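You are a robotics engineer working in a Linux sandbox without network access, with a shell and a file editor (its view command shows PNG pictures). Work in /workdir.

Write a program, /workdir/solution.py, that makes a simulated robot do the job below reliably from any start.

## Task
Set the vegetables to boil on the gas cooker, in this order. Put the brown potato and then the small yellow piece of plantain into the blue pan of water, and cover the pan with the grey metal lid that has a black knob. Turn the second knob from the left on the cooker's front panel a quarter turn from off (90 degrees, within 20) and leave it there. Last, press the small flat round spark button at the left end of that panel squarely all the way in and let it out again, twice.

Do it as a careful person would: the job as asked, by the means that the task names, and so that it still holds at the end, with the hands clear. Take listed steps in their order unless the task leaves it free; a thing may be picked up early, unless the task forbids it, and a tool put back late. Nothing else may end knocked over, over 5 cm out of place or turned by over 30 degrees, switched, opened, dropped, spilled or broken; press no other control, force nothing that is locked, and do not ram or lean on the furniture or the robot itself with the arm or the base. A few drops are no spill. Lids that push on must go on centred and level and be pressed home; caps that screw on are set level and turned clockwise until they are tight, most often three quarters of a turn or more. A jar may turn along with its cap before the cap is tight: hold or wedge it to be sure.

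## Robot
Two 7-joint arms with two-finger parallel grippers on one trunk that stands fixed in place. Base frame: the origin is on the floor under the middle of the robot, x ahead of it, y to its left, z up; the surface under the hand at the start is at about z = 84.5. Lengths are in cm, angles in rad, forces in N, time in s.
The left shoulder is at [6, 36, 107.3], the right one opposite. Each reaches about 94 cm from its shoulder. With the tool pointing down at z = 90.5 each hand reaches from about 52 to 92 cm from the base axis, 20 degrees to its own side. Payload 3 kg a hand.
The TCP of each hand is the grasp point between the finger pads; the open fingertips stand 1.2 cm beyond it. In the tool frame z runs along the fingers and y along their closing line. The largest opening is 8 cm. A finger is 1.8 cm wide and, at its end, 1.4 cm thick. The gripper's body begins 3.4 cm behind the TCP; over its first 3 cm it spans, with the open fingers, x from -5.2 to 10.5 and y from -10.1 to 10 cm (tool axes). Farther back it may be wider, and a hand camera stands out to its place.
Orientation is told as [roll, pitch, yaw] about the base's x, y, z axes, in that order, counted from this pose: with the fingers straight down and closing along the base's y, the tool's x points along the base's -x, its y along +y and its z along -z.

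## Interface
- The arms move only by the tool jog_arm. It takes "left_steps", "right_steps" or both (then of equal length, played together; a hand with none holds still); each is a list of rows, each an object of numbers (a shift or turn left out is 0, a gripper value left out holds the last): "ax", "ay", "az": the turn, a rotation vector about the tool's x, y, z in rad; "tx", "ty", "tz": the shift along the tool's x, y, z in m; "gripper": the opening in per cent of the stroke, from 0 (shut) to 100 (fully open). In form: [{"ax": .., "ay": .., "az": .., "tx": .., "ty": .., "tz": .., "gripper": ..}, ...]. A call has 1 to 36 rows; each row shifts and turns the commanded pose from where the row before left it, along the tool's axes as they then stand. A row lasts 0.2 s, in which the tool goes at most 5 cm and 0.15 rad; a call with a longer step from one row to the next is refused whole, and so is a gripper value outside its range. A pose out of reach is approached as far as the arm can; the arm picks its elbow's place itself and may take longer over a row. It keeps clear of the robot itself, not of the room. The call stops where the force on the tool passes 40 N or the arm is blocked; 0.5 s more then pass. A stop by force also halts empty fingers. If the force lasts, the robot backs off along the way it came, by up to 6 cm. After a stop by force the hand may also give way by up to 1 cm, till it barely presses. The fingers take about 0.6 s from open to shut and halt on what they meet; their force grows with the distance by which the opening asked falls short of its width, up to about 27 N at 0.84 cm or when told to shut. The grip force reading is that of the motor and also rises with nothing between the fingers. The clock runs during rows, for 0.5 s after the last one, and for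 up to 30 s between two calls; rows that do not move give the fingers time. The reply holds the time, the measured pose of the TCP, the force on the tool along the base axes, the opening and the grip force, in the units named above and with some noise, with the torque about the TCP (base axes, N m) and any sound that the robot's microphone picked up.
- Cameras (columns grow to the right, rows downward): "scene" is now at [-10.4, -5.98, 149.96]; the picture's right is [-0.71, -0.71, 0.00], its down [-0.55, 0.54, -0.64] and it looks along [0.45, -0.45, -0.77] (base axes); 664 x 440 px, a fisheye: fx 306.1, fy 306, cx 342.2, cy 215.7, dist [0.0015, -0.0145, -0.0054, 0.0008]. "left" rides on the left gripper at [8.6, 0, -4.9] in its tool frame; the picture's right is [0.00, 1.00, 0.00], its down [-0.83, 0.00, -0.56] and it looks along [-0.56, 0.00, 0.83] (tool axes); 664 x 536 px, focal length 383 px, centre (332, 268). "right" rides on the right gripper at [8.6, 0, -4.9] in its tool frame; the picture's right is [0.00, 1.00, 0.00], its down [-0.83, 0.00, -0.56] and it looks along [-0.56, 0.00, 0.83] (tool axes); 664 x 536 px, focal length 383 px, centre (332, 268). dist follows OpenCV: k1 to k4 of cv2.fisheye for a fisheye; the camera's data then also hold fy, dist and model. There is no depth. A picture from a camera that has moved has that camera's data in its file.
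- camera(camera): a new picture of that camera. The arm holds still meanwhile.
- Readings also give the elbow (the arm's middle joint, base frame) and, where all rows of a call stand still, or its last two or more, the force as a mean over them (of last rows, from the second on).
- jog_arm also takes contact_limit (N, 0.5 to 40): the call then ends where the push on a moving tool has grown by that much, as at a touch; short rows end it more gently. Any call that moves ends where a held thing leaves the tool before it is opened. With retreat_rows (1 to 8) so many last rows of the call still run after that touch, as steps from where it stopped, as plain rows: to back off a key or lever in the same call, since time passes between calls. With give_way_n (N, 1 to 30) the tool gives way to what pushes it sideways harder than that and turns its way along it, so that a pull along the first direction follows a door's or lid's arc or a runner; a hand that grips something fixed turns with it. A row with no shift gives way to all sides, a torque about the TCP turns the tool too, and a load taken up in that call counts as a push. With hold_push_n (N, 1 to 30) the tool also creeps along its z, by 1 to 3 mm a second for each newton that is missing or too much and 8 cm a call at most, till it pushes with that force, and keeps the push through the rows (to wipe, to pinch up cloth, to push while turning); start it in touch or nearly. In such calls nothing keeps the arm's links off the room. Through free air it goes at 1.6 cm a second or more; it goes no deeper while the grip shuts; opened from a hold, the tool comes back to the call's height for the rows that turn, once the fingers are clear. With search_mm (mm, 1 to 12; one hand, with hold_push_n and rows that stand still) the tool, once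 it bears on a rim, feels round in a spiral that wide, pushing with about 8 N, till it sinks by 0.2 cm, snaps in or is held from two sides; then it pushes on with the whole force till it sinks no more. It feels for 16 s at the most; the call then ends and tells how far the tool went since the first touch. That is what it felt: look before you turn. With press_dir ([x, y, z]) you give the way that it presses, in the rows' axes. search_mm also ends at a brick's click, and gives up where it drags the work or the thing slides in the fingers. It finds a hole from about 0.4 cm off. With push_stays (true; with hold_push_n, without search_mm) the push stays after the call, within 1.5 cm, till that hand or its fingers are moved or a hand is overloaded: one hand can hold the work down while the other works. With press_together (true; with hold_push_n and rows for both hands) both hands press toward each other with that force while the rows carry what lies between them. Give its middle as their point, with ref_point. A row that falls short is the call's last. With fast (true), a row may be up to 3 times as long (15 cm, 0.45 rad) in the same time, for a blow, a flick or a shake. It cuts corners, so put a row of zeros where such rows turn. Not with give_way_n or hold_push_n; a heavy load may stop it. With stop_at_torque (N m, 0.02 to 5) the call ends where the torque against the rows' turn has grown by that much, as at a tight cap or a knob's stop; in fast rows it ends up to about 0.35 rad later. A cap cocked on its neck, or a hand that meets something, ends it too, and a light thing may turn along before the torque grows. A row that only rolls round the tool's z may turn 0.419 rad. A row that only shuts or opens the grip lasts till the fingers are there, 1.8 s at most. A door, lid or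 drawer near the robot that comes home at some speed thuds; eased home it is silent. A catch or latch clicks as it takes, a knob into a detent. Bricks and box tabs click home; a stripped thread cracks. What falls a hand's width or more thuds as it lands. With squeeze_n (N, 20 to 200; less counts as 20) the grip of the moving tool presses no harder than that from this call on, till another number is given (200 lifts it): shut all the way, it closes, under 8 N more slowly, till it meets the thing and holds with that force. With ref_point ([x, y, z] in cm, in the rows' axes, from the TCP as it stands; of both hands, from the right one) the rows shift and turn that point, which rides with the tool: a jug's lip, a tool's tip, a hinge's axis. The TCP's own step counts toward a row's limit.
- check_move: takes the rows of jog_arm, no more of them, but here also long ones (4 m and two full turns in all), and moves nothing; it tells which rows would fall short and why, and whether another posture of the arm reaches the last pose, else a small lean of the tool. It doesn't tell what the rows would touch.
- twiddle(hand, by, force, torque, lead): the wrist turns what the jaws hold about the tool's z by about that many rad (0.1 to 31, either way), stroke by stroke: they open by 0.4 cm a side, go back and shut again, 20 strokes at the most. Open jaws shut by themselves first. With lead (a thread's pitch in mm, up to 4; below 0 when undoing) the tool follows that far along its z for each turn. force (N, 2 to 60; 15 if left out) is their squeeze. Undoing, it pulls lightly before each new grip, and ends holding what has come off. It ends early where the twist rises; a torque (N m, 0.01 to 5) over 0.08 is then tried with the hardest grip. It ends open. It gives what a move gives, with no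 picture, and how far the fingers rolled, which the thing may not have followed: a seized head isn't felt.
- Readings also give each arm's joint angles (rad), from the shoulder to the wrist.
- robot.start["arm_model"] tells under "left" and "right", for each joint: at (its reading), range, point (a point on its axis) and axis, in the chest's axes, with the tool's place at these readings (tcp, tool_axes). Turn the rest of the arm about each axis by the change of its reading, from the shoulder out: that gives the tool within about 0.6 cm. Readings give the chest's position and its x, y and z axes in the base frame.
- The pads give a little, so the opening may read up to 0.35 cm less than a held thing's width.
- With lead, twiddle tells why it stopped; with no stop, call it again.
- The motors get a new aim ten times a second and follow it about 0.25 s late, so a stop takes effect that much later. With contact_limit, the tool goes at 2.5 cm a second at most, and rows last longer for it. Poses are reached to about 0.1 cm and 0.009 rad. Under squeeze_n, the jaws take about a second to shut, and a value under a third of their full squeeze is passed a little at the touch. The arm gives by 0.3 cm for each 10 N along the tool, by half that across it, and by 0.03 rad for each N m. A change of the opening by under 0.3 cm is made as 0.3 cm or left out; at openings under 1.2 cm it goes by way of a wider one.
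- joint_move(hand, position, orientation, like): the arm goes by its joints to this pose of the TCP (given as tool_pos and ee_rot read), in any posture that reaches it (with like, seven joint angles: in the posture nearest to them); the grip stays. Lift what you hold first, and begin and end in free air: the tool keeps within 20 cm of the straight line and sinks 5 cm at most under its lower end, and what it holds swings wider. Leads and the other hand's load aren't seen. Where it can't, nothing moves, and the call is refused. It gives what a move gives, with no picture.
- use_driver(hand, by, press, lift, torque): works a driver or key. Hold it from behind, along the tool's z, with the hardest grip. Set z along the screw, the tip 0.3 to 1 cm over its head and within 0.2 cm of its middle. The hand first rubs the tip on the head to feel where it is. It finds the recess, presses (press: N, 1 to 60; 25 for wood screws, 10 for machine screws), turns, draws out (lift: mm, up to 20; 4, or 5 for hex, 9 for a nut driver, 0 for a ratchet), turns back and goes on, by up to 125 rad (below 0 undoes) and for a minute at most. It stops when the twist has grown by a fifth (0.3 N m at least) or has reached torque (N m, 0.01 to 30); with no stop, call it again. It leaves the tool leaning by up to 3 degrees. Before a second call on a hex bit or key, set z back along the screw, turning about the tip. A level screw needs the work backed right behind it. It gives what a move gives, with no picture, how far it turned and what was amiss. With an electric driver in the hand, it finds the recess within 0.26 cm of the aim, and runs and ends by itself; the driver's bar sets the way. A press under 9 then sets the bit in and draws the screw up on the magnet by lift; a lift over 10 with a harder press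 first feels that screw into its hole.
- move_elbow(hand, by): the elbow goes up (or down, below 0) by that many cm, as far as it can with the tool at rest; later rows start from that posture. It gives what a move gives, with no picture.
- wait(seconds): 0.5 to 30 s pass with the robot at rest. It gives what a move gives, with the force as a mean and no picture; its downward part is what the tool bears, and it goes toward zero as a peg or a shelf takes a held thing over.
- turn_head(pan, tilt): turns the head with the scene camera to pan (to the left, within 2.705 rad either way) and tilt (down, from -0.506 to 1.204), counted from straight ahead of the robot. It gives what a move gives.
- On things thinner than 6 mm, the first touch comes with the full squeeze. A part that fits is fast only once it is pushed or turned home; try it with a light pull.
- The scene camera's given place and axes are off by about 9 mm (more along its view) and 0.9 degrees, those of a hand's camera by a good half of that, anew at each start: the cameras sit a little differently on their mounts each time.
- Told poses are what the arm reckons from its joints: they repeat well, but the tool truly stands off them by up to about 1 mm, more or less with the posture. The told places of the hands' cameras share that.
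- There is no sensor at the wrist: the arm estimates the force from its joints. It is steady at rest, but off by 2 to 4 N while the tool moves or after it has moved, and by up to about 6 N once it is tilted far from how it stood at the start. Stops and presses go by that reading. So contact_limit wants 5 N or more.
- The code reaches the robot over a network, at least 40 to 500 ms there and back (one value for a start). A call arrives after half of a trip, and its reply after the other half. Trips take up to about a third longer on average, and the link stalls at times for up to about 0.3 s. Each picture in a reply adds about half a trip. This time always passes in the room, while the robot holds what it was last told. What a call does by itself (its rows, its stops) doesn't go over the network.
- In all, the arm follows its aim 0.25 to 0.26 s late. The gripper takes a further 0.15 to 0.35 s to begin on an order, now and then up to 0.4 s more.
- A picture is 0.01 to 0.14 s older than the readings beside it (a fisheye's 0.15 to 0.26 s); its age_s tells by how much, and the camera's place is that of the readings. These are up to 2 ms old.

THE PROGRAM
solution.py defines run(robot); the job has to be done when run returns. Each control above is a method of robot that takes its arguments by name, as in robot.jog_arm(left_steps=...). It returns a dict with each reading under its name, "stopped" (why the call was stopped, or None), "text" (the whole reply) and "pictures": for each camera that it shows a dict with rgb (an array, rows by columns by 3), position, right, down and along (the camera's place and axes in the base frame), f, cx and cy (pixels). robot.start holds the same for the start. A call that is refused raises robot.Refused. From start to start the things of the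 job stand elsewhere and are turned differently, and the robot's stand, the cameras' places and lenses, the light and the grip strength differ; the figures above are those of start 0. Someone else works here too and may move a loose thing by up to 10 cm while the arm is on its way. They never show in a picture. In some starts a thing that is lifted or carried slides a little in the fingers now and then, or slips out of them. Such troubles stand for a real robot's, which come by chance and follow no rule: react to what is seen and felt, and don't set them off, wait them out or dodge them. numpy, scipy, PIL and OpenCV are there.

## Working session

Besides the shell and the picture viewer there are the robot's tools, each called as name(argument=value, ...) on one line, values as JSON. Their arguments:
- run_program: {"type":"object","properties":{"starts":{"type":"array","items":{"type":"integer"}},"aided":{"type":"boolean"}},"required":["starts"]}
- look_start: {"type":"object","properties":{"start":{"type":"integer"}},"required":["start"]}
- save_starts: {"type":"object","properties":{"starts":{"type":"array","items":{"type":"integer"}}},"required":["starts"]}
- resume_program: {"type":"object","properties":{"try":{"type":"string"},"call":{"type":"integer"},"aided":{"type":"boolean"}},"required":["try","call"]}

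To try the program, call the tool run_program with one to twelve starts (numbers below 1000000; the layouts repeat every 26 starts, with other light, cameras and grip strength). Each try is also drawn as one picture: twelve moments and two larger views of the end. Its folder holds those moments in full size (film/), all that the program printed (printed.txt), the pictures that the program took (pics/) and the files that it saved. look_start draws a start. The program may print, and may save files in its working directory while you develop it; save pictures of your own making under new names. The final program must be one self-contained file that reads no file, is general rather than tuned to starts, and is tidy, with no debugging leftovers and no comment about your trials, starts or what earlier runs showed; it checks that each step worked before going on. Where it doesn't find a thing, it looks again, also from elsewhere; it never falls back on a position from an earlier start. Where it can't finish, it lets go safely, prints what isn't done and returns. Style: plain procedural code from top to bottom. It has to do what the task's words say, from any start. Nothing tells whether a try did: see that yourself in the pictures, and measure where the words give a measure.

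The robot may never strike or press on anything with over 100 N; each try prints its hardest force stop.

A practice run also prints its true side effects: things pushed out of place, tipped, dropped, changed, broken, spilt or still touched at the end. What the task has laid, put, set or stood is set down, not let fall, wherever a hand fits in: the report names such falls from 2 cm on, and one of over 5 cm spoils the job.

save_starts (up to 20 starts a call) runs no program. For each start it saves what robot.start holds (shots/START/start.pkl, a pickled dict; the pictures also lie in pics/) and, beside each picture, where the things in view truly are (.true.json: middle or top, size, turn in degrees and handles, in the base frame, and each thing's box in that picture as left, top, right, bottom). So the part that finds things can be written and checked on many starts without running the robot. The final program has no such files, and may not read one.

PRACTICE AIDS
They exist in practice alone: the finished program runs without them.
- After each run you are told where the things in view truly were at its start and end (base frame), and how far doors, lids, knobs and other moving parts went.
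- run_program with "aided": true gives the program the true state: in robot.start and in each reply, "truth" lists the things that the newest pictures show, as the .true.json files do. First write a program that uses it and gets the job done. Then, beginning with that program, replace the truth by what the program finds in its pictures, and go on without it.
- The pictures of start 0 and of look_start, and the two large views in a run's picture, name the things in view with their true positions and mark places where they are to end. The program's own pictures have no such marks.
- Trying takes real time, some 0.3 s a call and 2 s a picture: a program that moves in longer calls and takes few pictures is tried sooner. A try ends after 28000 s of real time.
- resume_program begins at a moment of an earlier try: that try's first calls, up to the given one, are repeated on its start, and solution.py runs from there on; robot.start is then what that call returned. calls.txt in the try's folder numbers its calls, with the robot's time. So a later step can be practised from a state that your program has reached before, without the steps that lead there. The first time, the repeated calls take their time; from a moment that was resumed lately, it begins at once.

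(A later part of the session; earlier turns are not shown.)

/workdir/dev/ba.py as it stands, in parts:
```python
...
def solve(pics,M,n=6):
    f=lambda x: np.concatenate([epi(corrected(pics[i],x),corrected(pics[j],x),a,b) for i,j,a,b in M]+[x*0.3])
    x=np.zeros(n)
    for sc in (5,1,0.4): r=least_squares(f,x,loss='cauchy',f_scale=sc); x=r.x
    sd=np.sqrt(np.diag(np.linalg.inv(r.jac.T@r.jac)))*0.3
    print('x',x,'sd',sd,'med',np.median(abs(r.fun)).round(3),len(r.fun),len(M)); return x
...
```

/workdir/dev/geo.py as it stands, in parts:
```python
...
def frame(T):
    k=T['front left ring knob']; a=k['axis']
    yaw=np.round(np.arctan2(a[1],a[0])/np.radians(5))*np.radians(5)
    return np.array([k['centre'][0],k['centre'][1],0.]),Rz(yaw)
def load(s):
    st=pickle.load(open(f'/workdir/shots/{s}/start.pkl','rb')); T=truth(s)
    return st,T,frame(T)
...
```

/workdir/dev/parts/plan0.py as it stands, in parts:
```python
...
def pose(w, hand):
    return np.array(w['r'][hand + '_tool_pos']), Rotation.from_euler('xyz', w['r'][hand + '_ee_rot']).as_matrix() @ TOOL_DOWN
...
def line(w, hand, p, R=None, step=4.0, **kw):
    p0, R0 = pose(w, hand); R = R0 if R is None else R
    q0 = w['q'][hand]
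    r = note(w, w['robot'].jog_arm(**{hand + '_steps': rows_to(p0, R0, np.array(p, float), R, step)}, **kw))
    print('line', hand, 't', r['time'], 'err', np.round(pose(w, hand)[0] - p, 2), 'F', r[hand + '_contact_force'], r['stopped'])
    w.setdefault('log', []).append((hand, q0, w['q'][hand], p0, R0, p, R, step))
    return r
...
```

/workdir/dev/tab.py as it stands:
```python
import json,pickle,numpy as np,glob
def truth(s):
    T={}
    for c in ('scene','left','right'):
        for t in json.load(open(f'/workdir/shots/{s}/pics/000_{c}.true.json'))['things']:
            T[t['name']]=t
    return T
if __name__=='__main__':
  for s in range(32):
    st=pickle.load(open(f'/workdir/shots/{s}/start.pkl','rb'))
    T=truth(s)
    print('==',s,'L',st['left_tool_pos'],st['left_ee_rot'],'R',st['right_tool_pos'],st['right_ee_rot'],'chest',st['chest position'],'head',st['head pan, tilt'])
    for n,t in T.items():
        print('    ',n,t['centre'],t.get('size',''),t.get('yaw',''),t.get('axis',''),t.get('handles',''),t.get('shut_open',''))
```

```bash
mkdir -p /workdir/dev/src && cd /workdir/dev/src && cat > a_kin.py <<'E'
"""Potato and plantain into the pan, lid on, gas knob a quarter turn, spark button twice.

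Lengths are in cm and angles in rad. A pose is a pair (position, axes) in the base frame.
The cooker's frame has its origin on the floor under the second knob: u runs into the
cooker, v to its left and z up.
"""
import cv2
import numpy as np
from scipy.ndimage import gaussian_filter, gaussian_filter1d, map_coordinates
from scipy.optimize import least_squares
from scipy.sparse.csgraph import dijkstra
from scipy.spatial.distance import cdist
from scipy.spatial.transform import Rotation


# ---------------------------------------------------------------- geometry

UP = np.array([0.0, 0.0, 1.0])
TOOL_DOWN = np.diag([-1.0, 1.0, -1.0])


def unit(v):
    return v / (np.linalg.norm(v, axis=-1, keepdims=True) + 1e-12)


def dot(a, b):
    return (a * b).sum(-1)


def turn(vector):
    return Rotation.from_rotvec(vector).as_matrix()


def turn_between(axes, goal):
    """The rotation vector that takes these axes to the goal, in the base frame."""
    return Rotation.from_matrix(goal @ np.swapaxes(axes, -1, -2)).as_rotvec()


def heading(angle):
    return np.stack([np.cos(angle), np.sin(angle), np.zeros_like(angle)], -1)


def apart(a, b):
    """Level distance between two points."""
    return np.hypot(a[0] - b[0], a[1] - b[1])


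def at_height(point, z):
    return np.array([point[0], point[1], z])


def between(start, goal, step, step_turn):
    """Poses along the straight way from one pose to another, the first left out."""
    rotation = turn_between(start[1], goal[1])
    count = int(max(np.linalg.norm(goal[0] - start[0]) / step, np.linalg.norm(rotation) / step_turn)) + 1
    return [(start[0] + (goal[0] - start[0]) * i / count, turn(rotation * i / count) @ start[1])
            for i in range(1, count + 1)]


def subdivided(poses, step, step_turn):
    return [p for start, goal in zip(poses, poses[1:]) for p in between(start, goal, step, step_turn)]


def to_base(world, points):
    return world["origin"] + np.asarray(points, float) @ world["axes"].T


def to_cooker(world, points):
    return (points - world["origin"]) @ world["axes"]


# ---------------------------------------------------------------- the arms

HANDS = ("left", "right")
OTHER = {"left": "right", "right": "left"}
MIRROR = {"right": np.array([1.0, 1.0, 1.0]), "left": np.array([1.0, -1.0, 1.0])}
SHOULDER = np.array([6.0, -36.0, 107.3])      # the right one; the left arm is its mirror image
UPPER_ARM, FOREARM, ELBOW_OFFSET, WRIST_OFFSET, HAND_LENGTH = 31.6, 38.4, 8.25, 8.8, 20.7
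SENSE = np.array([1, 1, 1, -1, 1, -1, 1])
LOW = np.array([-2.862, -1.728, -2.862, 0.45, -2.862, -0.576, -3.648])
HIGH = np.array([2.862, 1.728, 2.862, 3.037, 2.862, 3.124, 2.077])
OPEN = 8.0

# Balls that cover an arm: link (7 is the tool), middle in that link's axes, radius.
BALLS = np.array([
    (0, 0, 0, -19, 6.3), (0, 0, 0, -12, 6.3), (0, 0, -3, -6, 6.3), (0, 0, -7, 0, 6.3),
    (1, 0, 0, 0, 6.3), (1, 0, 0, 7, 6.3), (1, 0, -6, 3, 6.3), (1, 0, -12, 0, 6.3), (1, 0, -18, 0, 6.3),
    (2, 0, 0, -8, 6.2), (2, 4, 3, -4, 6.0), (2, 8.25, 7, 0, 5.8),
    (3, 0, 0, 0, 5.8), (3, 0, 0, 7, 5.8), (3, -4, 4, 3, 6.0), (3, -8.25, 9, 0, 6.2),
    (4, 0, 0, -24, 6.0), (4, 0, 3.5, -19, 5.2), (4, 0, 7, -14.5, 4.3), (4, 0, 8.5, -10, 4.1),
    (4, 0, 8.5, -5.5, 4.5), (4, 0, 8.2, 0, 5.4),
    (5, 0, 0, 0, 5.3), (5, 4.4, 0, 0, 5.3), (5, 8.8, 3.5, 0, 5.3), (5, 8.8, -2, 0, 5.0),
    (7, 0, 0, -13.5, 5.0), (7, 0, -6.3, -12.3, 3.0),
    *[(7, 0, y, z, 3.1) for y in (-7.7, -3.8, 0, 3.8, 7.7) for z in (-6.3, -8.5)],
    (7, 9.2, 0, -6.1, 2.2), (7, 5.5, 0, -8.5, 2.0), (7, -3.6, 0, -6.3, 2.4)])
LINK, RADII = BALLS[:, 0].astype(int), BALLS[:, 4]
MOVING = LINK >= 2
OWN_PAIRS = np.argwhere((LINK[:, None] <= 1) & (LINK >= 5) | (LINK[:, None] <= 3) & (LINK == 7)).T


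def link_frames(hand, q):
    """Origins (n, 8, 3) and axes (n, 8, 3, 3) of the seven links and the tool."""
    angles = np.atleast_2d(q) * SENSE + [0, 0, 0, 0, 0, np.pi, np.pi / 4]
    chain = ((0, 0, 0), (0, 0, -1), (0, UPPER_ARM, 1), (ELBOW_OFFSET, 0, 1),
             (-ELBOW_OFFSET, FOREARM, -1), (0, 0, 1), (WRIST_OFFSET, 0, 1))
    x, y, z = (np.tile(axis, (len(angles), 1)) for axis in np.eye(3))
    origin = np.tile(SHOULDER, (len(angles), 1))
    origins, axes = [], []
    for (a, d, twist), angle in zip(chain, angles.T):
        if twist:
            y, z = twist * z, -twist * y
        origin = origin + a * x + d * z
        c, s = np.cos(angle)[:, None], np.sin(angle)[:, None]
        x, y = c * x + s * y, c * y - s * x
        origins.append(origin)
        axes.append(np.stack([x, y, z], -1))
    origins.append(origin + HAND_LENGTH * z)
    axes.append(np.stack([(y - x) / np.sqrt(2), -(x + y) / np.sqrt(2) * MIRROR[hand][1], z], -1))
    return np.stack(origins, 1) * MIRROR[hand], np.stack(axes, 1) * MIRROR[hand][:, None]


def joint_margin(q):
    return np.minimum(q - LOW, HIGH - q).min(-1)


def postures(hand, pose):
    """Joint readings (n, 7) that reach a tool pose, for readings all over the last joint's range."""
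    rolls = np.linspace(LOW[6], HIGH[6], 100)
    tx, ty, tz = (pose[1] * MIRROR[hand][:, None] * MIRROR[hand]).T
    x6 = -np.cos(rolls)[:, None] * tx + np.sin(rolls)[:, None] * ty
    span = pose[0] * MIRROR[hand] - HAND_LENGTH * tz - WRIST_OFFSET * x6 - SHOULDER
    upper, fore = np.hypot(UPPER_ARM, ELBOW_OFFSET), np.hypot(FOREARM, ELBOW_OFFSET)
    found = []
    with np.errstate(invalid="ignore", divide="ignore"):
        q4 = (np.arctan(ELBOW_OFFSET / UPPER_ARM) + np.arctan(ELBOW_OFFSET / FOREARM)
              + np.arccos((dot(span, span) - upper ** 2 - fore ** 2) / (2 * upper * fore)))
        c4, s4 = np.cos(q4)[:, None], -np.sin(q4)[:, None]
        across = UPPER_ARM * s4 + ELBOW_OFFSET * (c4 - 1)
        along = UPPER_ARM * c4 - ELBOW_OFFSET * s4 + FOREARM
        a, b = dot(span, x6), -span @ tz
        for branch in (1, -1):
            wrist = np.arctan2(a, b) + branch * np.arccos(along[:, 0] / np.hypot(a, b))
            c6, s6 = np.cos(wrist)[:, None], np.sin(wrist)[:, None]
            x5, y4 = c6 * x6 + s6 * tz, s6 * x6 - c6 * tz
            x4 = (span - along * y4) / across
            q5 = np.arctan2(-dot(x5, np.cross(x4, y4)), dot(x5, x4))
            q6 = (np.pi + 2 - wrist) % (2 * np.pi) - 2
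            x3, z3 = c4 * x4 - s4 * y4, s4 * x4 + c4 * y4
            for flip in (1, -1):
                q1, q2 = np.arctan2(flip * z3[:, 1], flip * z3[:, 0]), flip * np.arccos(z3[:, 2])
                x2 = np.stack([np.cos(q2) * np.cos(q1), np.cos(q2) * np.sin(q1), -np.sin(q2)], -1)
                q3 = np.arctan2(x3[:, 1] * np.cos(q1) - x3[:, 0] * np.sin(q1), dot(x3, x2))
                found.append(np.stack([q1, q2, q3, q4, q5, q6, rolls], -1))
        found = np.concatenate(found)
        return found[joint_margin(found) > 0.08]


def follow(hand, q, poses):
    """Joint readings (poses, n, 7) as arms in n postures jog through close poses, and their worst misses."""
    track, miss = [], np.zeros(len(q))
    for position, goal in poses:
        for _ in range(2):
            origins, axes = link_frames(hand, q)
            spin = axes[:, :7, :, 2] * SENSE[:, None] * MIRROR[hand][1]
            rates = np.concatenate([np.cross(spin, origins[:, 7:] - origins[:, :7]) / 100, spin], 2)
            error = np.c_[(position - origins[:, 7]) / 100, turn_between(axes[:, 7], goal)]
            normal = np.swapaxes(rates, 1, 2) @ rates + 1e-5 * np.eye(6)
            q = q + (rates @ np.linalg.solve(normal, error[..., None]))[..., 0]
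        miss = np.maximum(miss, 100 * np.linalg.norm(error[:, :3], axis=1))
        track.append(q)
    return np.array(track), miss


def arm_balls(hand, q):
    """Middles (n, balls, 3) of the balls that cover an arm, and the tool's positions and axes."""
    origins, axes = link_frames(hand, q)
    local = BALLS[:, 1:4] * np.where(LINK[:, None] == 7, MIRROR[hand], 1)
    return origins[:, LINK] + np.einsum("nbij,bj->nbi", axes[:, LINK], local), origins[:, 7], axes[:, 7]


E
cat > b_plan.py <<'E'
# ---------------------------------------------------------------- the room

COUNTER_TOP, GRATE_TOP = 88.5, 87.6

# The fitted kitchen round the cooker, as boxes: from and to in u, v and z.
FURNITURE = np.array([
    (0.5, 70, -29.5, 19.5, 0, 85.5),          # cooker
    (7, 53, -29, 18, 0, GRATE_TOP),           # pan supports
    (53, 70, -29.5, 19.5, 0, 102),            # cooker's back
    (-2, 1, -27, 10.5, 78, 82.3),             # knobs
    (-5.1, 1, -28, 18, 70.8, 73.5),           # oven handle
    (-2, 70, 26.5, 250, 0, COUNTER_TOP),      # left counter
    (46, 60, 32, 47, 0, 97),                  # soap tub
    (42, 70, 58, 250, 0, 122),                # taps
    (-2, 70, 115, 250, 0, 115),               # things beyond the sink
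    (-250, 0, -250, -40, 0, COUNTER_TOP),     # right counter
    (0, 70, -250, -46, 0, COUNTER_TOP),
    (-250, 70, -250, -58, 0, 122),            # things on the right counter
    (60, 90, -250, 250, 0, 250),              # wall
    (23, 70, -250, 250, 136, 250),            # wall cupboards
    (-14, 30, 105, 250, 136, 250),
    (-250, 70, -250, -42, 150, 250)], float)

# The wall cupboards' open doors, as upright slabs: both ends in u and v, half thickness, from and to in z.
DOORS = np.array([(28.4, -9.8, 8, 18.5, 2.5, 136, 250), (24, 25, -11, 39, 2.5, 136, 250),
                  (22, 66, -10, 78, 2.5, 136, 250)], float)

# The robot's platform, arm bases, mast and head, as boxes in the base frame.
TRUNK = np.array([(-21, 15, -49, 49, 0, 74), (-10, 13, 27, 45, 74, 80), (-10, 13, -45, -27, 74, 80),
                  (-9, 12, 30, 42, 74, 88), (-9, 12, -42, -30, 74, 88),
                  (-21, -13, -4, 4, 74, 150), (-24, -2, -14, 14, 142, 170)], float)


def box_distance(points, boxes):
    nearest = np.full(points.shape[:-1], np.inf)
    for box in boxes:
        x, y, z = (np.maximum(box[2 * i] - points[..., i], points[..., i] - box[2 * i + 1]) for i in range(3))
        outside = np.sqrt(np.maximum(x, 0) ** 2 + np.maximum(y, 0) ** 2 + np.maximum(z, 0) ** 2)
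        nearest = np.minimum(nearest, outside + np.minimum(np.maximum(np.maximum(x, y), z), 0))
    return nearest


def slab_distance(points, slabs):
    nearest = np.full(points.shape[:-1], np.inf)
    for u0, v0, u1, v1, radius, bottom, top in slabs:
        u, v, du, dv = points[..., 0] - u0, points[..., 1] - v0, u1 - u0, v1 - v0
        share = np.clip((u * du + v * dv) / (du * du + dv * dv + 1e-9), 0, 1)
        side = np.hypot(u - share * du, v - share * dv) - radius
        rise = np.maximum(bottom - points[..., 2], points[..., 2] - top)
        outside = np.hypot(np.maximum(side, 0), np.maximum(rise, 0))
        nearest = np.minimum(nearest, outside + np.minimum(np.maximum(side, rise), 0))
    return nearest


def loose_slabs(world, ignore):
    """The loose things where they were last seen, as upright slabs in the cooker's frame."""
    slabs = []
    for name, thing in world["things"].items():
        if name in ignore:
            continue
        u, v, z = to_cooker(world, thing["place"])
        for radius, top in SHAPES[name]:
            slabs.append((u, v, u, v, radius, 0, z + top))
        if name == "pan":
            tip = to_cooker(world, thing["place"] + HANDLE_REACH * thing["handle"])
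            slabs.append((u, v, tip[0], tip[1], 1.6, z - 2.5, z))
    return slabs


def clearance(world, hand, q, opening=OPEN, load=0.0, ignore=()):
    """The room that an arm has in each posture. The hand's counts threefold, as its shape is well known.

    With no opening the fingers are left out; load is the radius of a thing between them.
    """
    balls, position, axes = arm_balls(hand, q)
    extra = [(0, 0, 0, load)] if load else []
    if opening is not None:
        extra += [(0, side * (opening / 2 + y), z, radius) for side in (-1, 1)
                  for y, z, radius in ((0.7, 0.2, 1.1), (1.3, -2.0, 1.4))]
    extra = np.array(extra).reshape(-1, 4)
    points = np.concatenate([balls[:, MOVING], position[:, None] + extra[:, :3] @ np.swapaxes(axes, 1, 2)], 1)
    radii = np.r_[RADII[MOVING], extra[:, 3]]
    weights = np.r_[np.where(LINK[MOVING] == 7, 3, 1), np.full(len(extra), 3)]
    local = to_cooker(world, points)
    room = np.minimum(box_distance(local, FURNITURE), slab_distance(local, loose_slabs(world, ignore)))
    fixed = np.minimum(slab_distance(local, DOORS), box_distance(points, TRUNK))
    if "other arm" not in ignore:
        other = arm_balls(OTHER[hand], joints(world, OTHER[hand]))[0][0]
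        gaps = (cdist(points.reshape(-1, 3), other) - RADII).min(1)
        fixed = np.minimum(fixed, gaps.reshape(fixed.shape) - 1)
    first, second = OWN_PAIRS
    own = np.linalg.norm(balls[:, first] - balls[:, second], axis=-1) - RADII[first] - RADII[second]
    return np.minimum(np.minimum((room - radii) * weights, fixed - radii).min(1), own.min(1))


# ---------------------------------------------------------------- planning

def strain(room, margin):
    """The cost of passing near obstacles and joint limits; infinite where too near."""
    cost = 0.25 * np.maximum(5 - room, 0) ** 2 + 40 * np.maximum(0.35 - margin, 0) ** 2
    return np.where((room > 0.8) & (margin > 0.08), cost, np.inf)


def track_strain(world, hand, q, poses, **fit):
    """For arms that stand in the first pose in n postures: the cost of jogging through the others."""
    track, miss = follow(hand, q, poses[:1] + subdivided(poses, 2.0, 0.12))
    jump = np.abs(np.diff(track, axis=0)).max((0, 2), initial=0)
    margin = joint_margin(track).min(0)
    cost = np.full(len(q), np.inf)
    good = (miss < 0.5) & (jump < 0.45) & (margin > 0.08)
    if good.any():
        room = clearance(world, hand, track[:, good].reshape(-1, 7), **fit).reshape(len(track), -1).min(0)
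        cost[good] = strain(room, margin[good]) + 10 * np.maximum(jump[good] - 0.2, 0)
    return cost


def best_posture(world, hand, poses, **fit):
    """The cost of the best posture in the first pose from which the others can be jogged, and that posture."""
    choices = [postures(hand, pose) for pose in (poses[-1], poses[len(poses) // 2], poses[0])]
    if min(map(len, choices)) == 0:
        return np.inf, None
    for q in choices:
        cost = strain(clearance(world, hand, q, **fit), joint_margin(q))
        if np.isinf(cost).all():
            return np.inf, None
    q = q[np.isfinite(cost)]
    q = q[::len(q) // 24 + 1]
    cost = track_strain(world, hand, q, poses, **fit) + 0.4 * np.linalg.norm(q - joints(world, hand), axis=1)
    return cost.min(), q[cost.argmin()]


def ranked_ways(world, ways, **fit):
    """The workable ones of some ways, best first. A way has a hand, poses and a cost; it gains a posture."""
    found = []
    for way in sorted(ways, key=lambda way: way["cost"]):
        if found and (way["cost"] + 1.0 > found[0]["total"] or len(found) >= 20):
            break
        cost, q = best_posture(world, way["hand"], way["poses"], **fit)
        if np.isfinite(cost):
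            found = sorted(found + [dict(way, total=way["cost"] + cost, q=q)], key=lambda way: way["total"])
    return found


def route(world, hand, goal, **fit):
    """Postures that lead to the goal with free straight joint moves between them, or None."""
    ends = np.array([joints(world, hand), goal])
    end_room = clearance(world, hand, ends, **fit)

    def free(a, b, wanted):
        q = np.linspace(a, b, int(np.abs(a - b).sum() / 0.05) + 2)
        needed = np.minimum(wanted, (end_room - 0.4 + 4 * cdist(q, ends)).min(1))
        return all((clearance(world, hand, q[part], **fit) > needed[part]).all()
                   for part in (slice(None, None, 6), slice(None)))

    if free(*ends, 4.0):
        return [goal]
    for count, spread, wanted in ((200, 0.35, 4.0), (400, 0.6, 3.5), (600, 1.0, 2.5), (600, 0.5, 1.5)):
        share = np.clip(world["random"].uniform(-0.3, 1.3, (count, 1)), 0, 1)
        noise = world["random"].normal(size=(count, 7)) * world["random"].uniform(0.1, 1, (count, 1))
        nodes = np.clip(ends[0] + share * (goal - ends[0]) + spread * noise, LOW + 0.2, HIGH - 0.2)
        nodes = np.vstack([ends, nodes[clearance(world, hand, nodes, **fit) > wanted + 1]])
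        lengths, passed = cdist(nodes, nodes) ** 1.2 + 0.3, set()
        for _ in range(200):
            distance, before = dijkstra(lengths, indices=0, return_predecessors=True)
            if np.isinf(distance[1]):
                break
            path = [1]
            while path[0]:
                path.insert(0, before[path[0]])
            for a, b in zip(path, path[1:]):
                if (a, b) not in passed and not free(nodes[a], nodes[b], wanted):
                    lengths[a, b] = lengths[b, a] = 0
                    break
                passed.add((a, b))
            else:
                return list(nodes[path[1:]])
    return None


E
cd .. ; cat > t13.py <<'E'
from geo import *
for s in range(26):
    st,T,(o,R)=load(s); f=lambda n:(np.array(T[n]['centre'])-o)@R
    pan=o+R@[18.5,6.3,93]; d=lambda p:'%3.0f/%3.0f'%tuple(np.hypot(*(np.array(p)[:2]-[6,y])) for y in (36,-36))
    print(s,'yaw%3.0f'%np.degrees(np.arctan2(R[1,0],R[0,0])),o[:2],'pot',f('potato')[:2].round(),d(T['potato']['centre']),'pyaw',T['potato']['yaw'],'pla',f('fried plantain piece')[:2].round(),d(T['fried plantain piece']['centre']),'sep%3.0f'%np.linalg.norm(f('potato')-f('fried plantain piece')),'pan',d(pan),'lid',d(T['pot lid']['centre']))
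E
python t13.py
```

```text
0 yaw-45 [ 31.7 -44. ] pot [35. 39.] 110/ 78 pyaw 142.0 pla [ 4. 41.]  78/ 60 sep 31 pan  99/ 46 lid 115/ 50
1 yaw-45 [ 28.1 -68.7] pot [33. 35.] 124/ 76 pyaw 143.0 pla [24. 35.] 116/ 69 sep  8 pan 120/ 57 lid 138/ 69
2 yaw  0 [58.5 -8.7] pot [ 8. 30.]  63/ 84 pyaw -70.0 pla [18. 34.]  71/ 94 sep 11 pan  81/ 79 lid 100/ 79
3 yaw  0 [ 53.5 -13.7] pot [38. 41.]  86/107 pyaw -35.0 pla [ 9. 35.]  59/ 80 sep 30 pan  79/ 72 lid  99/ 74
4 yaw  0 [ 53.5 -23.7] pot [35. 42.]  84/ 98 pyaw 127.0 pla [14. 38.]  65/ 79 sep 22 pan  85/ 69 lid 106/ 74
5 yaw  0 [ 48.5 -18.7] pot [11. 44.]  55/ 82 pyaw -8.0 pla [24. 29.]  72/ 81 sep 20 pan  78/ 65 lid  99/ 68
6 yaw  0 [ 53.5 -13.7] pot [ 7. 44.]  54/ 85 pyaw -32.0 pla [10. 34.]  60/ 81 sep 10 pan  79/ 72 lid  99/ 74
7 yaw  0 [53.5 -8.7] pot [ 4. 32.]  53/ 78 pyaw -125.0 pla [12. 40.]  59/ 90 sep 12 pan  76/ 74 lid  96/ 74
8 yaw  0 [53.5 -3.7] pot [37. 36.]  85/108 pyaw 135.0 pla [16. 33.]  64/ 91 sep 21 pan  74/ 76 lid  93/ 75
9 yaw  0 [ 58.5 -18.7] pot [31. 38.]  85/100 pyaw 153.0 pla [14. 39.]  68/ 87 sep 17 pan  86/ 75 lid 107/ 78
10 yaw-45 [ 35.2 -40.4] pot [ 4. 33.]  79/ 58 pyaw 50.0 pla [33. 34.] 108/ 77 sep 29 pan  97/ 49 lid 113/ 50
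11 yaw  0 [58.5 -3.7] pot [24. 39.]  76/104 pyaw -49.0 pla [ 5. 37.]  58/ 90 sep 19 pan  78/ 81 lid  97/ 80
12 yaw  0 [ 53.5 -23.7] pot [ 3. 42.]  54/ 74 pyaw 0.0 pla [37. 41.]  86/100 sep 34 pan  85/ 69 lid 106/ 74
13 yaw  0 [ 58.5 -48.7] pot [38. 37.] 102/ 93 pyaw 5.0 pla [13. 30.]  85/ 67 sep 26 pan 106/ 71 lid 129/ 84
14 yaw  0 [58.5 -3.7] pot [32. 37.]  85/109 pyaw -57.0 pla [10. 43.]  62/ 97 sep 23 pan  78/ 81 lid  97/ 80
15 yaw  0 [ 53.5 -13.7] pot [18. 30.]  68/ 84 pyaw 42.0 pla [37. 38.]  85/103 sep 20 pan  79/ 72 lid  99/ 74
16 yaw  0 [ 63.5 -13.7] pot [32. 42.]  90/110 pyaw -65.0 pla [11. 38.]  70/ 91 sep 22 pan  88/ 81 lid 107/ 84
17 yaw  0 [ 53.5 -13.7] pot [30. 31.]  79/ 94 pyaw 9.0 pla [ 6. 45.]  54/ 86 sep 27 pan  79/ 72 lid  99/ 74
18 yaw  0 [ 53.5 -13.7] pot [25. 39.]  73/ 95 pyaw -21.0 pla [14. 40.]  62/ 88 sep 11 pan  79/ 72 lid  99/ 74
19 yaw-45 [ 35.2 -47.5] pot [36. 43.] 115/ 85 pyaw -41.0 pla [16. 29.]  97/ 62 sep 24 pan 103/ 51 lid 119/ 55
20 yaw  0 [58.5 -8.7] pot [ 3. 36.]  57/ 84 pyaw -14.0 pla [34. 39.]  87/110 sep 31 pan  81/ 79 lid 100/ 79
21 yaw  0 [ 53.5 -13.7] pot [36. 34.]  85/101 pyaw 155.0 pla [23. 44.]  71/ 97 sep 16 pan  79/ 72 lid  99/ 74
22 yaw  0 [53.5 -3.7] pot [36. 38.]  83/109 pyaw 108.0 pla [16. 32.]  64/ 90 sep 21 pan  74/ 76 lid  93/ 75
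23 yaw  0 [ 53.5 -13.7] pot [18. 32.]  68/ 85 pyaw -70.0 pla [27. 28.]  77/ 90 sep  9 pan  79/ 72 lid  99/ 74
24 yaw  0 [ 53.5 -13.7] pot [ 7. 45.]  55/ 87 pyaw -29.0 pla [26. 40.]  74/ 96 sep 19 pan  79/ 72 lid  99/ 74
25 yaw  0 [58.5 -3.7] pot [24. 32.]  76/100 pyaw 95.0 pla [ 6. 40.]  59/ 93 sep 19 pan  78/ 81 lid  97/ 80
```

```bash
cd /workdir/dev/src && cat > c_move.py <<'E'
# ---------------------------------------------------------------- moving

def note(world, reply):
    world["readings"] = reply
    return reply


def joints(world, hand):
    return np.array(world["readings"][hand + "_joint angles"])


def tool_pose(world, hand):
    axes = Rotation.from_euler("xyz", world["readings"][hand + "_ee_rot"]).as_matrix() @ TOOL_DOWN
    return np.array(world["readings"][hand + "_tool_pos"]), axes


def finger_gap(world, hand):
    return world["readings"][hand + "_gripper_width"]


def shifted(pose, shift):
    return pose[0] + shift, pose[1]


def backed(pose, distance):
    return shifted(pose, -distance * pose[1][:, 2])


def jog(world, hand, poses, step=3.0, step_turn=0.12, **options):
    """Takes the tool through poses in straight lines; tells why it was stopped, or None."""
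    path = [tool_pose(world, hand)]
    path += subdivided(path + list(poses), step, step_turn)
    rows = [dict(zip(("tx", "ty", "tz", "ax", "ay", "az"),
                     np.r_[(b[0] - a[0]) @ a[1] / 100, turn_between(a[1], b[1]) @ a[1]].tolist()))
            for a, b in zip(path, path[1:])]
    for first in range(0, len(rows), 36):
        reply = note(world, world["robot"].jog_arm(**{hand + "_steps": rows[first:first + 36]}, **options))
        if reply["stopped"]:
            return reply["stopped"]
    return None


def set_fingers(world, hand, opening, **options):
    rows = [{"gripper": float(np.clip(100 * opening / OPEN, 0, 100))}]
    note(world, world["robot"].jog_arm(**{hand + "_steps": rows}, **options))
    return finger_gap(world, hand)


def travel(world, hand, goal, **fit):
    """Takes an arm to a posture by short joint moves; tells whether it arrived."""
    path = route(world, hand, goal, **fit)
    for node in path or ():
        start = joints(world, hand)
        for q in np.linspace(start, node, int(np.abs(node - start).max() / 0.7) + 2)[1:]:
            origins, axes = link_frames(hand, q)
            orientation = Rotation.from_matrix(axes[0, 7] @ TOOL_DOWN).as_euler("xyz")
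            try:
                reply = note(world, world["robot"].joint_move(
                    hand=hand, position=origins[0, 7].tolist(), orientation=orientation.tolist(), like=q.tolist()))
            except world["robot"].Refused:
                return False
            if reply["stopped"]:
                return False
    return path is not None


def can_jog(world, hand, poses, **fit):
    """The cost of jogging through poses from where the arm stands."""
    return track_strain(world, hand, joints(world, hand)[None], [tool_pose(world, hand)] + list(poses), **fit)[0]


def park(world, hand):
    """Folds an arm away from the work and the furniture."""
    q = np.array([(swing, lean, 0, fold, 0, wrist, -0.8) for swing in np.linspace(-2.4, 1.2, 19)
                  for lean, fold, wrist in ((-0.5, 2.6, 1.3), (-0.9, 2.7, 1.4), (-0.9, 2.7, 0.8))])
    work = np.array([(-30, 50, -30, 50, 0, 130)])
    away = box_distance(to_cooker(world, arm_balls(hand, q)[0][:, MOVING]), work) - RADII[MOVING]
    room = clearance(world, hand, q)
    cost = 0.6 * np.linalg.norm(q - joints(world, hand), axis=1) - 0.3 * np.minimum(away, 12).mean(1) * 3
    cost += strain(room - 2, joint_margin(q))
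    for goal in q[np.argsort(cost)[:min(4, np.isfinite(cost).sum())]]:
        if travel(world, hand, goal):
            world["parked"].add(hand)
            return True
    return False


def reach(world, ways, **fit):
    """Brings a hand to the first pose of the best way, able to jog through the rest; gives that way, or None."""
    ways = [dict(way, cost=way["cost"] + (way["hand"] in world["parked"])) for way in ways]
    alone = dict(fit, ignore=(*fit.get("ignore", ()), "other arm"))
    passing = dict(fit, ignore=(), opening=OPEN if fit.get("opening") is None else fit["opening"])
    for way in ranked_ways(world, ways, **alone)[:4]:
        hand, poses = way["hand"], way["poses"]
        if OTHER[hand] not in world["parked"]:
            park(world, OTHER[hand])
        world["parked"].discard(hand)
        direct = max(can_jog(world, hand, poses, **fit), can_jog(world, hand, poses[:1], **passing))
        if way["cost"] + direct < way["total"] + 1.0:
            arrived = not jog(world, hand, poses[:1], step=4.0)
        else:
            arrived = travel(world, hand, way["q"], **passing)
        if arrived and np.isfinite(can_jog(world, hand, poses, **fit)):
            return way
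    return None


E
cat > e_ways.py <<'E'
# ---------------------------------------------------------------- ways to take and place things

# Radius and height over the thing's place of the upright cylinders that cover it.
SHAPES = {"potato": ((3.7, 2.9),), "plantain": ((1.9, 1.5),), "pan": ((6.9, 0.0),), "lid": ((8.3, -2.0), (1.6, 0.6))}
HANDLE_REACH = 21.0
PAN_RIM = 96.1
PANEL_IN = np.array([0.976, 0.0, -0.22])
KNOB, BUTTON = np.array([0.0, 0.0, 79.8]), np.array([0.4, 15.3, 79.7])


def hand_axes(closing, pitch=0.0, roll=0.0):
    """Fingers down and closing along a heading, then leant about that line and across it."""
    return turn(UP * (closing - np.pi / 2)) @ TOOL_DOWN @ turn([0, pitch, 0]) @ turn([roll, 0, 0])


def bearing(hand, point):
    offset = point - SHOULDER * MIRROR[hand]
    return np.arctan2(offset[1], offset[0])


def leanings(hand, point, closing, pitches):
    """Tool axes that close along a heading and lean back toward the hand's shoulder, with their pitch."""
    side = np.sign(heading(bearing(hand, point)) @ hand_axes(closing)[:, 0])
    return [(hand_axes(closing, side * pitch), pitch) for pitch in np.radians(pitches)]


def vegetable_grips(world, name, hands):
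    thing, ways = world["things"][name], []
    for hand in hands:
        if name == "potato":
            middle = thing["place"]
            turns = np.radians([0, -15, 15, -30, 30, -45, 45, -65, 65, 90])
            closings = [(thing["narrow"] + t + flip, 7 * t ** 2) for t in turns for flip in (0, np.pi)]
        else:
            middle = thing["place"] + 0.9 * UP
            closings = [(bearing(hand, middle) + t, 0.0) for t in np.radians(range(0, 360, 30))]
        for closing, cost in closings:
            for axes, pitch in leanings(hand, middle, closing, (0, 12, 24, 36, 48, 60, 72)):
                grip = (middle, axes)
                lifted = shifted(grip, 7 * UP - 3 * np.sin(pitch) * heading(bearing(hand, middle)))
                ways.append(dict(hand=hand, poses=[backed(grip, 9), grip, lifted], cost=cost + 4 * pitch ** 2 + 2 * pitch))
    return ways


def pan_drops(world, name, hands):
    rim, ways = world["things"]["pan"]["place"], []
    for hand in hands:
        for closing in np.radians(range(0, 360, 30)):
            for side in (-1, 1):
                spot = rim + side * (2.0 if name == "potato" else 3.0) * heading(closing + np.pi / 2)
                for axes, pitch in leanings(hand, spot, closing, (0, 8, 16, 24)):
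                    low = (spot - (3.2 * np.cos(pitch) - 2.9 * np.sin(pitch)) * UP, axes)
                    ways.append(dict(hand=hand, poses=[(spot + 7 * UP, axes), low], cost=14 * pitch))
    return ways


def lid_ways(world, hands):
    knob, pan, ways = world["things"]["lid"]["place"], world["things"]["pan"], []
    for hand in hands:
        for closing in np.radians(range(0, 360, 20)):
            for axes, pitch in leanings(hand, knob, closing, (0, 10, 20, 30, 40)):
                grip = (knob + 0.3 * UP, axes)
                free = shifted(grip, 1.2 * UP + world["axes"] @ [3.0, -2.5, 0])
                high = (at_height(free[0], PAN_RIM + 8), axes)
                over = (at_height(pan["place"], PAN_RIM + 8), axes)
                poses = [backed(grip, 9), grip, shifted(grip, 1.2 * UP), free, high, over, shifted(over, -4 * UP)]
                ways.append(dict(hand=hand, poses=poses, cost=8 * pitch ** 2 + 3 * pitch))
    return ways


def panel_axes(world, roll, pitch=0.0, swing=0.0):
    """Fingers into the panel and closing level, rolled clockwise, then leant about and across the closing line."""
    inward, left = world["axes"] @ PANEL_IN, world["axes"][:, 1]
    square = np.stack([np.cross(left, inward), left, inward], 1)
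    return square @ turn([0, 0, roll]) @ turn([0, pitch, 0]) @ turn([swing, 0, 0])


def knob_ways(world, hands, now, by):
    inward, ways = world["axes"] @ PANEL_IN, []
    middle = to_base(world, KNOB) - 1.5 * inward
    for hand in hands:
        for flip in (0, np.pi):
            for pitch in np.radians([0, -12, 12, -24, 24, -36, 36, -48, 48]):
                grip = (middle - 0.9 * abs(np.sin(pitch)) * inward, panel_axes(world, now + flip, pitch))
                arc = [(grip[0], turn(inward * by * share) @ grip[1]) for share in np.linspace(0, 1, 7)]
                ways.append(dict(hand=hand, poses=[backed(grip, 6), *arc, backed(arc[-1], 6)], cost=10 * pitch ** 2))
    return ways


def button_ways(world, hands):
    inward, ways = world["axes"] @ PANEL_IN, []
    for hand in hands:
        for roll in np.radians(range(0, 360, 20)):
            for pitch in np.radians([0, -10, 10, -20, 20, -30, 30]):
                axes = panel_axes(world, roll, pitch)
                touch = (to_base(world, BUTTON) - 1.2 * axes[:, 2], axes)
                ways.append(dict(hand=hand, poses=[shifted(touch, -6 * inward), shifted(touch, 0.4 * inward)], cost=30 * pitch ** 2 + 6 * abs(pitch)))
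    return ways


E
cd ..; cat > t14.py <<'E'
import sys,time
from geo import load
for f in 'a_kin b_plan c_move e_ways'.split(): exec(open(f'src/{f}.py').read())
def mk(s):
    st,T,(o,R)=load(s); w=dict(origin=o,axes=R,readings=dict(st),random=np.random.default_rng(0),parked=set())
    w['things']=dict(potato=dict(place=np.array(T['potato']['centre']),narrow=np.radians(T['potato']['yaw']+115)),plantain=dict(place=np.array(T['fried plantain piece']['centre'])),
      pan=dict(place=to_base(w,[18.5,6.3,96.1]),handle=-R[:,1]),lid=dict(place=to_base(w,[26,-17.3,91.6])))
    return w
def best(w,ways,**fit):
    fit['ignore']=(*fit.get('ignore',()),'other arm'); r=ranked_ways(w,ways,**fit)
    if not r: return '    --    '
    return '%s %4.1f+%3.1f'%(r[0]['hand'][0],r[0]['cost'],r[0]['total']-r[0]['cost']-0.4*np.linalg.norm(r[0]['q']-joints(w,r[0]['hand'])))
if __name__=='__main__':
  for s in map(int,sys.argv[1:]):
    w=mk(s); t=time.time(); out=[]
    for n in ('potato','plantain'):
        out+=[n[:3]]+[best(w,vegetable_grips(w,n,[h]),ignore=(n,),opening=8 if n=='potato' else 6) for h in HANDS]
    out+=['pan']+[best(w,pan_drops(w,'potato',[h]),ignore=('pan',),opening=6) for h in HANDS]
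    out+=['lid',best(w,lid_ways(w,HANDS),ignore=('lid',),opening=5),'knob',best(w,knob_ways(w,HANDS,0,np.pi/2),opening=None),'but',best(w,button_ways(w,HANDS),opening=None)]
    print('%2d'%s,' '.join(out),'%.0fs'%(time.time()-t),flush=True)
E
export OMP_NUM_THREADS=1; (python t14.py $(seq 0 12) > /tmp/o1 2>&1 & python t14.py $(seq 13 25) > /tmp/o2 2>&1; wait); cat /tmp/o1 /tmp/o2
```

```text
 0 pot     --     r  0.0+0.2 pla l  0.0+1.0 r  0.0+1.0 pan     --     r  0.0+0.6 lid r  0.0+1.7 knob     --     but l  0.0+0.1 6s
 1 pot     --     r  0.0+0.2 pla     --     r  0.0+1.0 pan     --     r  0.0+0.6 lid r  0.0+1.7 knob     --     but r  2.0+1.7 7s
 2 pot l  0.0+0.2 r  3.5+0.2 pla l  0.0+1.0     --     pan l  2.0+0.5 r  0.0+0.6 lid r  0.8+1.5 knob r  0.0+0.7 but r  0.0+0.0 4s
 3 pot l  1.5+0.1     --     pla l  0.0+1.0 r  0.6+1.0 pan l  0.0+0.6 r  0.0+0.6 lid r  0.0+1.7 knob r  0.0+0.7 but r  0.0+0.0 4s
 4 pot l  0.6+0.8     --     pla l  0.0+1.0 r  0.0+1.3 pan l  3.9+0.1 r  0.0+0.6 lid r  0.0+1.7 knob l  0.0+0.7 but l  0.0+0.1 4s
 5 pot l  0.0+0.2 r  0.6+0.2 pla l  0.0+1.0 r  0.6+1.0 pan l  0.0+0.6 r  0.0+0.6 lid r  0.0+1.7 knob l  0.0+0.7 but r  0.0+0.0 4s
 6 pot l  0.0+0.2 r  2.0+0.1 pla l  0.0+1.0 r  0.6+1.0 pan l  0.0+0.6 r  0.0+0.6 lid r  0.0+1.7 knob r  0.0+0.7 but r  0.0+0.0 4s
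 7 pot l  0.0+0.2 r  0.0+0.2 pla l  0.0+1.0     --     pan l  0.0+0.6 r  0.0+0.6 lid r  0.0+1.7 knob r  0.0+0.7 but r  0.0+-0.0 4s
 8 pot l  1.5+0.1     --     pla l  0.0+1.0 r  4.5+1.2 pan l  0.0+0.6 r  0.0+0.6 lid r  0.0+1.7 knob r  0.0+0.7 but r  0.0+0.0 5s
 9 pot l  1.5+0.1     --     pla l  0.0+1.0 r  1.5+0.9 pan l  3.9+0.1 r  0.0+0.6 lid r  0.8+1.3 knob l  0.0+0.7 but r  0.0+0.0 3s
10 pot l  0.0+0.4 r  0.0+0.2 pla     --     r  0.0+1.0 pan     --     r  0.0+0.6 lid r  0.0+1.7 knob l  0.0+2.1 but r  0.0+0.0 4s
11 pot l  0.0+0.2     --     pla l  0.0+1.2 r  2.8+1.1 pan l  0.0+0.6 r  2.0+0.4 lid     --     knob r  0.0+0.7 but r  0.0+0.0 4s
12 pot l  0.0+0.2 r  0.0+0.2 pla l  1.5+1.0     --     pan l  3.9+0.1 r  0.0+0.6 lid r  0.0+1.7 knob l  0.0+0.7 but l  0.0+0.1 3s
13 pot     --         --     pla l  1.5+0.9 r  0.0+1.0 pan     --     r  0.0+0.6 lid     --     knob r  0.0+0.9 but r  0.0+1.2 3s
14 pot l  1.5+0.1     --     pla l  0.0+1.0     --     pan l  0.0+0.6 r  2.0+0.5 lid     --     knob r  0.0+0.7 but r  0.0+0.0 5s
15 pot l  0.0+0.2 r  0.6+0.2 pla l  1.5+0.9     --     pan l  0.0+0.6 r  0.0+0.6 lid r  0.0+1.7 knob l  0.0+0.7 but r  0.0+0.0 3s
16 pot l  3.3+1.4     --     pla l  0.0+1.0 r  4.5+0.8 pan l  5.9+0.0 r  2.0+0.4 lid     --     knob l  0.0+0.7 but r  0.0+0.0 4s
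17 pot l  0.6+0.2     --     pla l  0.0+1.0 r  1.5+0.9 pan l  0.0+0.6 r  0.0+0.6 lid r  0.0+1.7 knob r  0.0+0.7 but r  0.0+0.0 5s
18 pot l  0.0+0.2     --     pla l  0.0+1.0 r  1.5+1.3 pan l  0.0+0.6 r  0.0+0.6 lid r  0.0+1.7 knob r  0.0+0.7 but r  0.0+0.0 5s
19 pot     --     r  1.5+0.1 pla     --     r  0.0+1.0 pan     --     r  0.0+0.6 lid r  0.0+1.7 knob     --     but r  0.0+0.2 5s
20 pot l  0.0+0.3 r  1.5+0.1 pla l  1.5+0.9     --     pan l  2.0+0.5 r  0.0+0.6 lid r  0.8+1.5 knob r  0.0+0.7 but r  0.0+0.0 3s
21 pot l  1.5+0.2     --     pla l  0.0+1.0     --     pan l  0.0+0.6 r  0.0+0.6 lid r  0.0+1.7 knob r  0.0+0.7 but r  0.0+0.0 4s
22 pot l  1.1+0.2     --     pla l  0.0+1.0 r  2.8+1.2 pan l  0.0+0.6 r  0.0+0.6 lid r  0.0+1.7 knob r  0.0+0.7 but r  0.0+0.0 4s
23 pot l  0.0+0.2 r  4.8+0.1 pla l  0.0+1.0     --     pan l  0.0+0.6 r  0.0+0.6 lid r  0.0+1.7 knob r  0.0+0.7 but r  0.0+0.0 4s
24 pot l  0.0+0.2 r  3.5+0.2 pla l  0.0+1.0     --     pan l  0.0+0.6 r  0.0+0.6 lid r  0.0+1.7 knob l  0.0+0.7 but r  0.0+0.0 3s
25 pot l  0.0+0.2     --     pla l  0.0+1.0     --     pan l  0.0+0.6 r  2.0+0.5 lid     --     knob r  0.0+0.7 but r  0.0+0.0 4s
```

```bash
cd /workdir/dev/src && cat > x_exp3.py <<'E'
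import pickle, time
LOG = []
NAMES = {"potato": "potato", "fried plantain piece": "plantain", "milk pan": "pan", "pot lid": "lid"}
def say(*a):
    print(*a, file=open("log.txt", "a"))
def snap(world, camera, tag):
    r = world["robot"].camera(camera=camera)
    T = {t["name"]: t for t in r["truth"]}
    LOG.append(dict(tag=tag, hand=camera, pic=r["pictures"][camera], truth=r["truth"], r={k: v for k, v in world["readings"].items() if k not in ("pictures", "truth")}))
    update(world, T); return T
def update(world, T):
    for n, t in T.items():
        c = np.array(t["centre"])
        if n == "potato": world["things"]["potato"] = dict(place=c, narrow=np.radians(t["yaw"] + 115))
        if n == "fried plantain piece": world["things"]["plantain"] = dict(place=c)
        if n == "milk pan": world["things"]["pan"] = dict(place=at_height(c + 7 * world["axes"][:, 1], 96.1), handle=-world["axes"][:, 1])
        if n == "pot lid": world["things"]["lid"] = dict(place=c + 1.7 * UP)
def show(world, hand, T, name, tag):
    t = T.get(name); r = world["readings"]
    say(tag, "t", r["time"], "tcp", np.round(to_cooker(world, tool_pose(world, hand)[0]), 2), "w", finger_gap(world, hand), "gf", r[hand + "_grip_force"], "F", r[hand + "_contact_force"], "T", r[hand + "_torque"], r["stopped"],
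        "|", t and (np.round(to_cooker(world, np.array(t["centre"])), 1), t.get("tilt"), t.get("foot_top_z"), t.get("now")))
def run(robot):
    world = dict(robot=robot, readings=robot.start, random=np.random.default_rng(0), parked=set(), things={})
    T = {t["name"]: t for t in robot.start["truth"]}; k = T["front left ring knob"]
    world["origin"] = at_height(k["centre"], 0); world["axes"] = turn(UP * np.round(np.arctan2(k["axis"][1], k["axis"][0]) / 0.0872665) * 0.0872665)
    update(world, T)
    try: job(world)
    finally: pickle.dump(LOG, open("data.pkl", "wb"))
def job(world):
    seed = int(round(abs(world["things"]["potato"]["place"][0]) * 10))
    for hand in HANDS: say("park", hand, park(world, hand), joints(world, hand))
    snap(world, "scene", "parked")
    for name, full in (("potato", "potato"), ("plantain", "fried plantain piece")):
        wide = 8 if name == "potato" else 6
        for _ in range(3):
            before = world["things"][name]["place"]
            way = reach(world, vegetable_grips(world, name, ["left"] if world["axes"][0, 0] > 0.9 else HANDS), ignore=(name,), opening=wide); hand = way["hand"]
            T = snap(world, hand, name + " above"); show(world, hand, T, full, "above")
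            if apart(before, world["things"][name]["place"]) < 0.3: break
        set_fingers(world, hand, wide)
        jog(world, hand, way["poses"][1:2], step=2.0); show(world, hand, snap(world, hand, name + " at"), full, "at")
        gap = 0 if name == "potato" else (3.4, 3.15, 2.9)[seed % 3]
        say("gap", gap); set_fingers(world, hand, gap); show(world, hand, snap(world, hand, name + " grip"), full, "grip")
        jog(world, hand, way["poses"][2:], step=1.5); show(world, hand, snap(world, hand, name + " lift"), full, "lift")
        del world["things"][name]
        ways = pan_drops(world, name, [hand])
        if name == "plantain": ways = [w for w in ways if unit(at_height(w["poses"][0][0] - world["things"]["pan"]["place"], 0)) @ offset < -0.8]
        way = reach(world, ways, ignore=("pan",), opening=finger_gap(world, hand), load=3.9 if name == "potato" else 2.2)
        offset = unit(at_height(way["poses"][0][0] - world["things"]["pan"]["place"], 0))
        show(world, hand, snap(world, hand, name + " over"), full, "over")
        jog(world, hand, way["poses"][1:], step=1.0, contact_limit=7); show(world, hand, snap(world, hand, name + " low"), full, "low")
        set_fingers(world, hand, finger_gap(world, hand) + 1.0); show(world, hand, snap(world, hand, name + " open"), full, "open")
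        jog(world, hand, way["poses"][:1]); set_fingers(world, hand, 8); show(world, hand, snap(world, hand, name + " up"), full, "up")
        world["things"].pop("potato", 0)
    world["things"].pop("plantain", 0)
    for _ in range(3):
        before = world["things"]["lid"]["place"]
        way = reach(world, lid_ways(world, HANDS), ignore=("lid",), opening=5); hand = way["hand"]; P = way["poses"]
        show(world, hand, snap(world, hand, "lid above"), "pot lid", "above")
        if apart(before, world["things"]["lid"]["place"]) < 0.3: break
    set_fingers(world, hand, 5); jog(world, hand, P[1:2], step=2); set_fingers(world, hand, 0); show(world, hand, snap(world, hand, "lid grip"), "pot lid", "grip")
    jog(world, hand, P[2:4], step=1); show(world, hand, snap(world, hand, "lid free"), "pot lid", "free")
    jog(world, hand, P[4:5], step=2); show(world, hand, snap(world, hand, "lid high"), "pot lid", "high")
    jog(world, hand, P[5:6], step=2); show(world, hand, snap(world, hand, "lid over"), "pot lid", "over")
    jog(world, hand, [shifted(P[6], -1.5 * UP)], step=0.4, contact_limit=6); show(world, hand, snap(world, hand, "lid low"), "pot lid", "low")
    set_fingers(world, hand, 8); jog(world, hand, [backed(tool_pose(world, hand), 9)]); show(world, hand, snap(world, hand, "lid on"), "pot lid", "on")
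    for n in ("potato", "plantain"): world["things"].pop(n, 0)
    K = "front left ring knob"
    way = reach(world, knob_ways(world, HANDS, 0, np.pi / 2), opening=None); hand = way["hand"]; P = way["poses"]
    show(world, hand, snap(world, hand, "knob before"), K, "before")
    set_fingers(world, hand, 3); jog(world, hand, P[1:2], step=1.5, contact_limit=10); set_fingers(world, hand, 0); show(world, hand, snap(world, hand, "knob grip"), K, "grip")
    for i in (3, 5, 7):
        jog(world, hand, P[i - 1:i + 1], stop_at_torque=1.0); show(world, hand, snap(world, hand, "knob turn"), K, "turn")
    set_fingers(world, hand, 3); jog(world, hand, P[8:]); set_fingers(world, hand, 8); show(world, hand, snap(world, hand, "knob after"), K, "after")
    way = reach(world, button_ways(world, HANDS), opening=None); hand = way["hand"]; P = way["poses"]; inward = world["axes"] @ PANEL_IN
    show(world, hand, snap(world, hand, "button before"), "spark button", "before")
    set_fingers(world, hand, 0); jog(world, hand, [shifted(P[1], -1.0 * inward)]); note(world, world["robot"].wait(seconds=0.5)); show(world, hand, snap(world, hand, "button near"), "spark button", "near")
    for d in (-0.4, -0.2, 0, 0.2, 0.4, 0.6, -1):
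        jog(world, hand, [shifted(P[1], d * inward)]); note(world, world["robot"].wait(seconds=0.5)); show(world, hand, snap(world, hand, "button"), "spark button", "press %.1f" % (d + 0.4))
    jog(world, hand, [shifted(P[1], 0.6 * inward)], contact_limit=15, step=0.15); show(world, hand, snap(world, hand, "button"), "spark button", "limit"); say(world["readings"]["text"])
    jog(world, hand, P[:1]); park(world, hand); snap(world, "scene", "end")
E
cat a_kin.py b_plan.py c_move.py e_ways.py x_exp3.py > /workdir/solution.py; python - <<'E'
import sys; sys.path.insert(0,'/workdir/dev')
from geo import *
for s in range(26): print(s,int(round(abs(load(s)[1]['potato']['centre'][0])*10))%3,end='; ')
E
```

```text
0 1; 1 2; 2 1; 3 0; 4 0; 5 2; 6 1; 7 2; 8 1; 9 0; 10 0; 11 1; 12 1; 13 0; 14 0; 15 0; 16 2; 17 2; 18 1; 19 2; 20 1; 21 0; 22 2; 23 1; 24 0; 25 2; 
```

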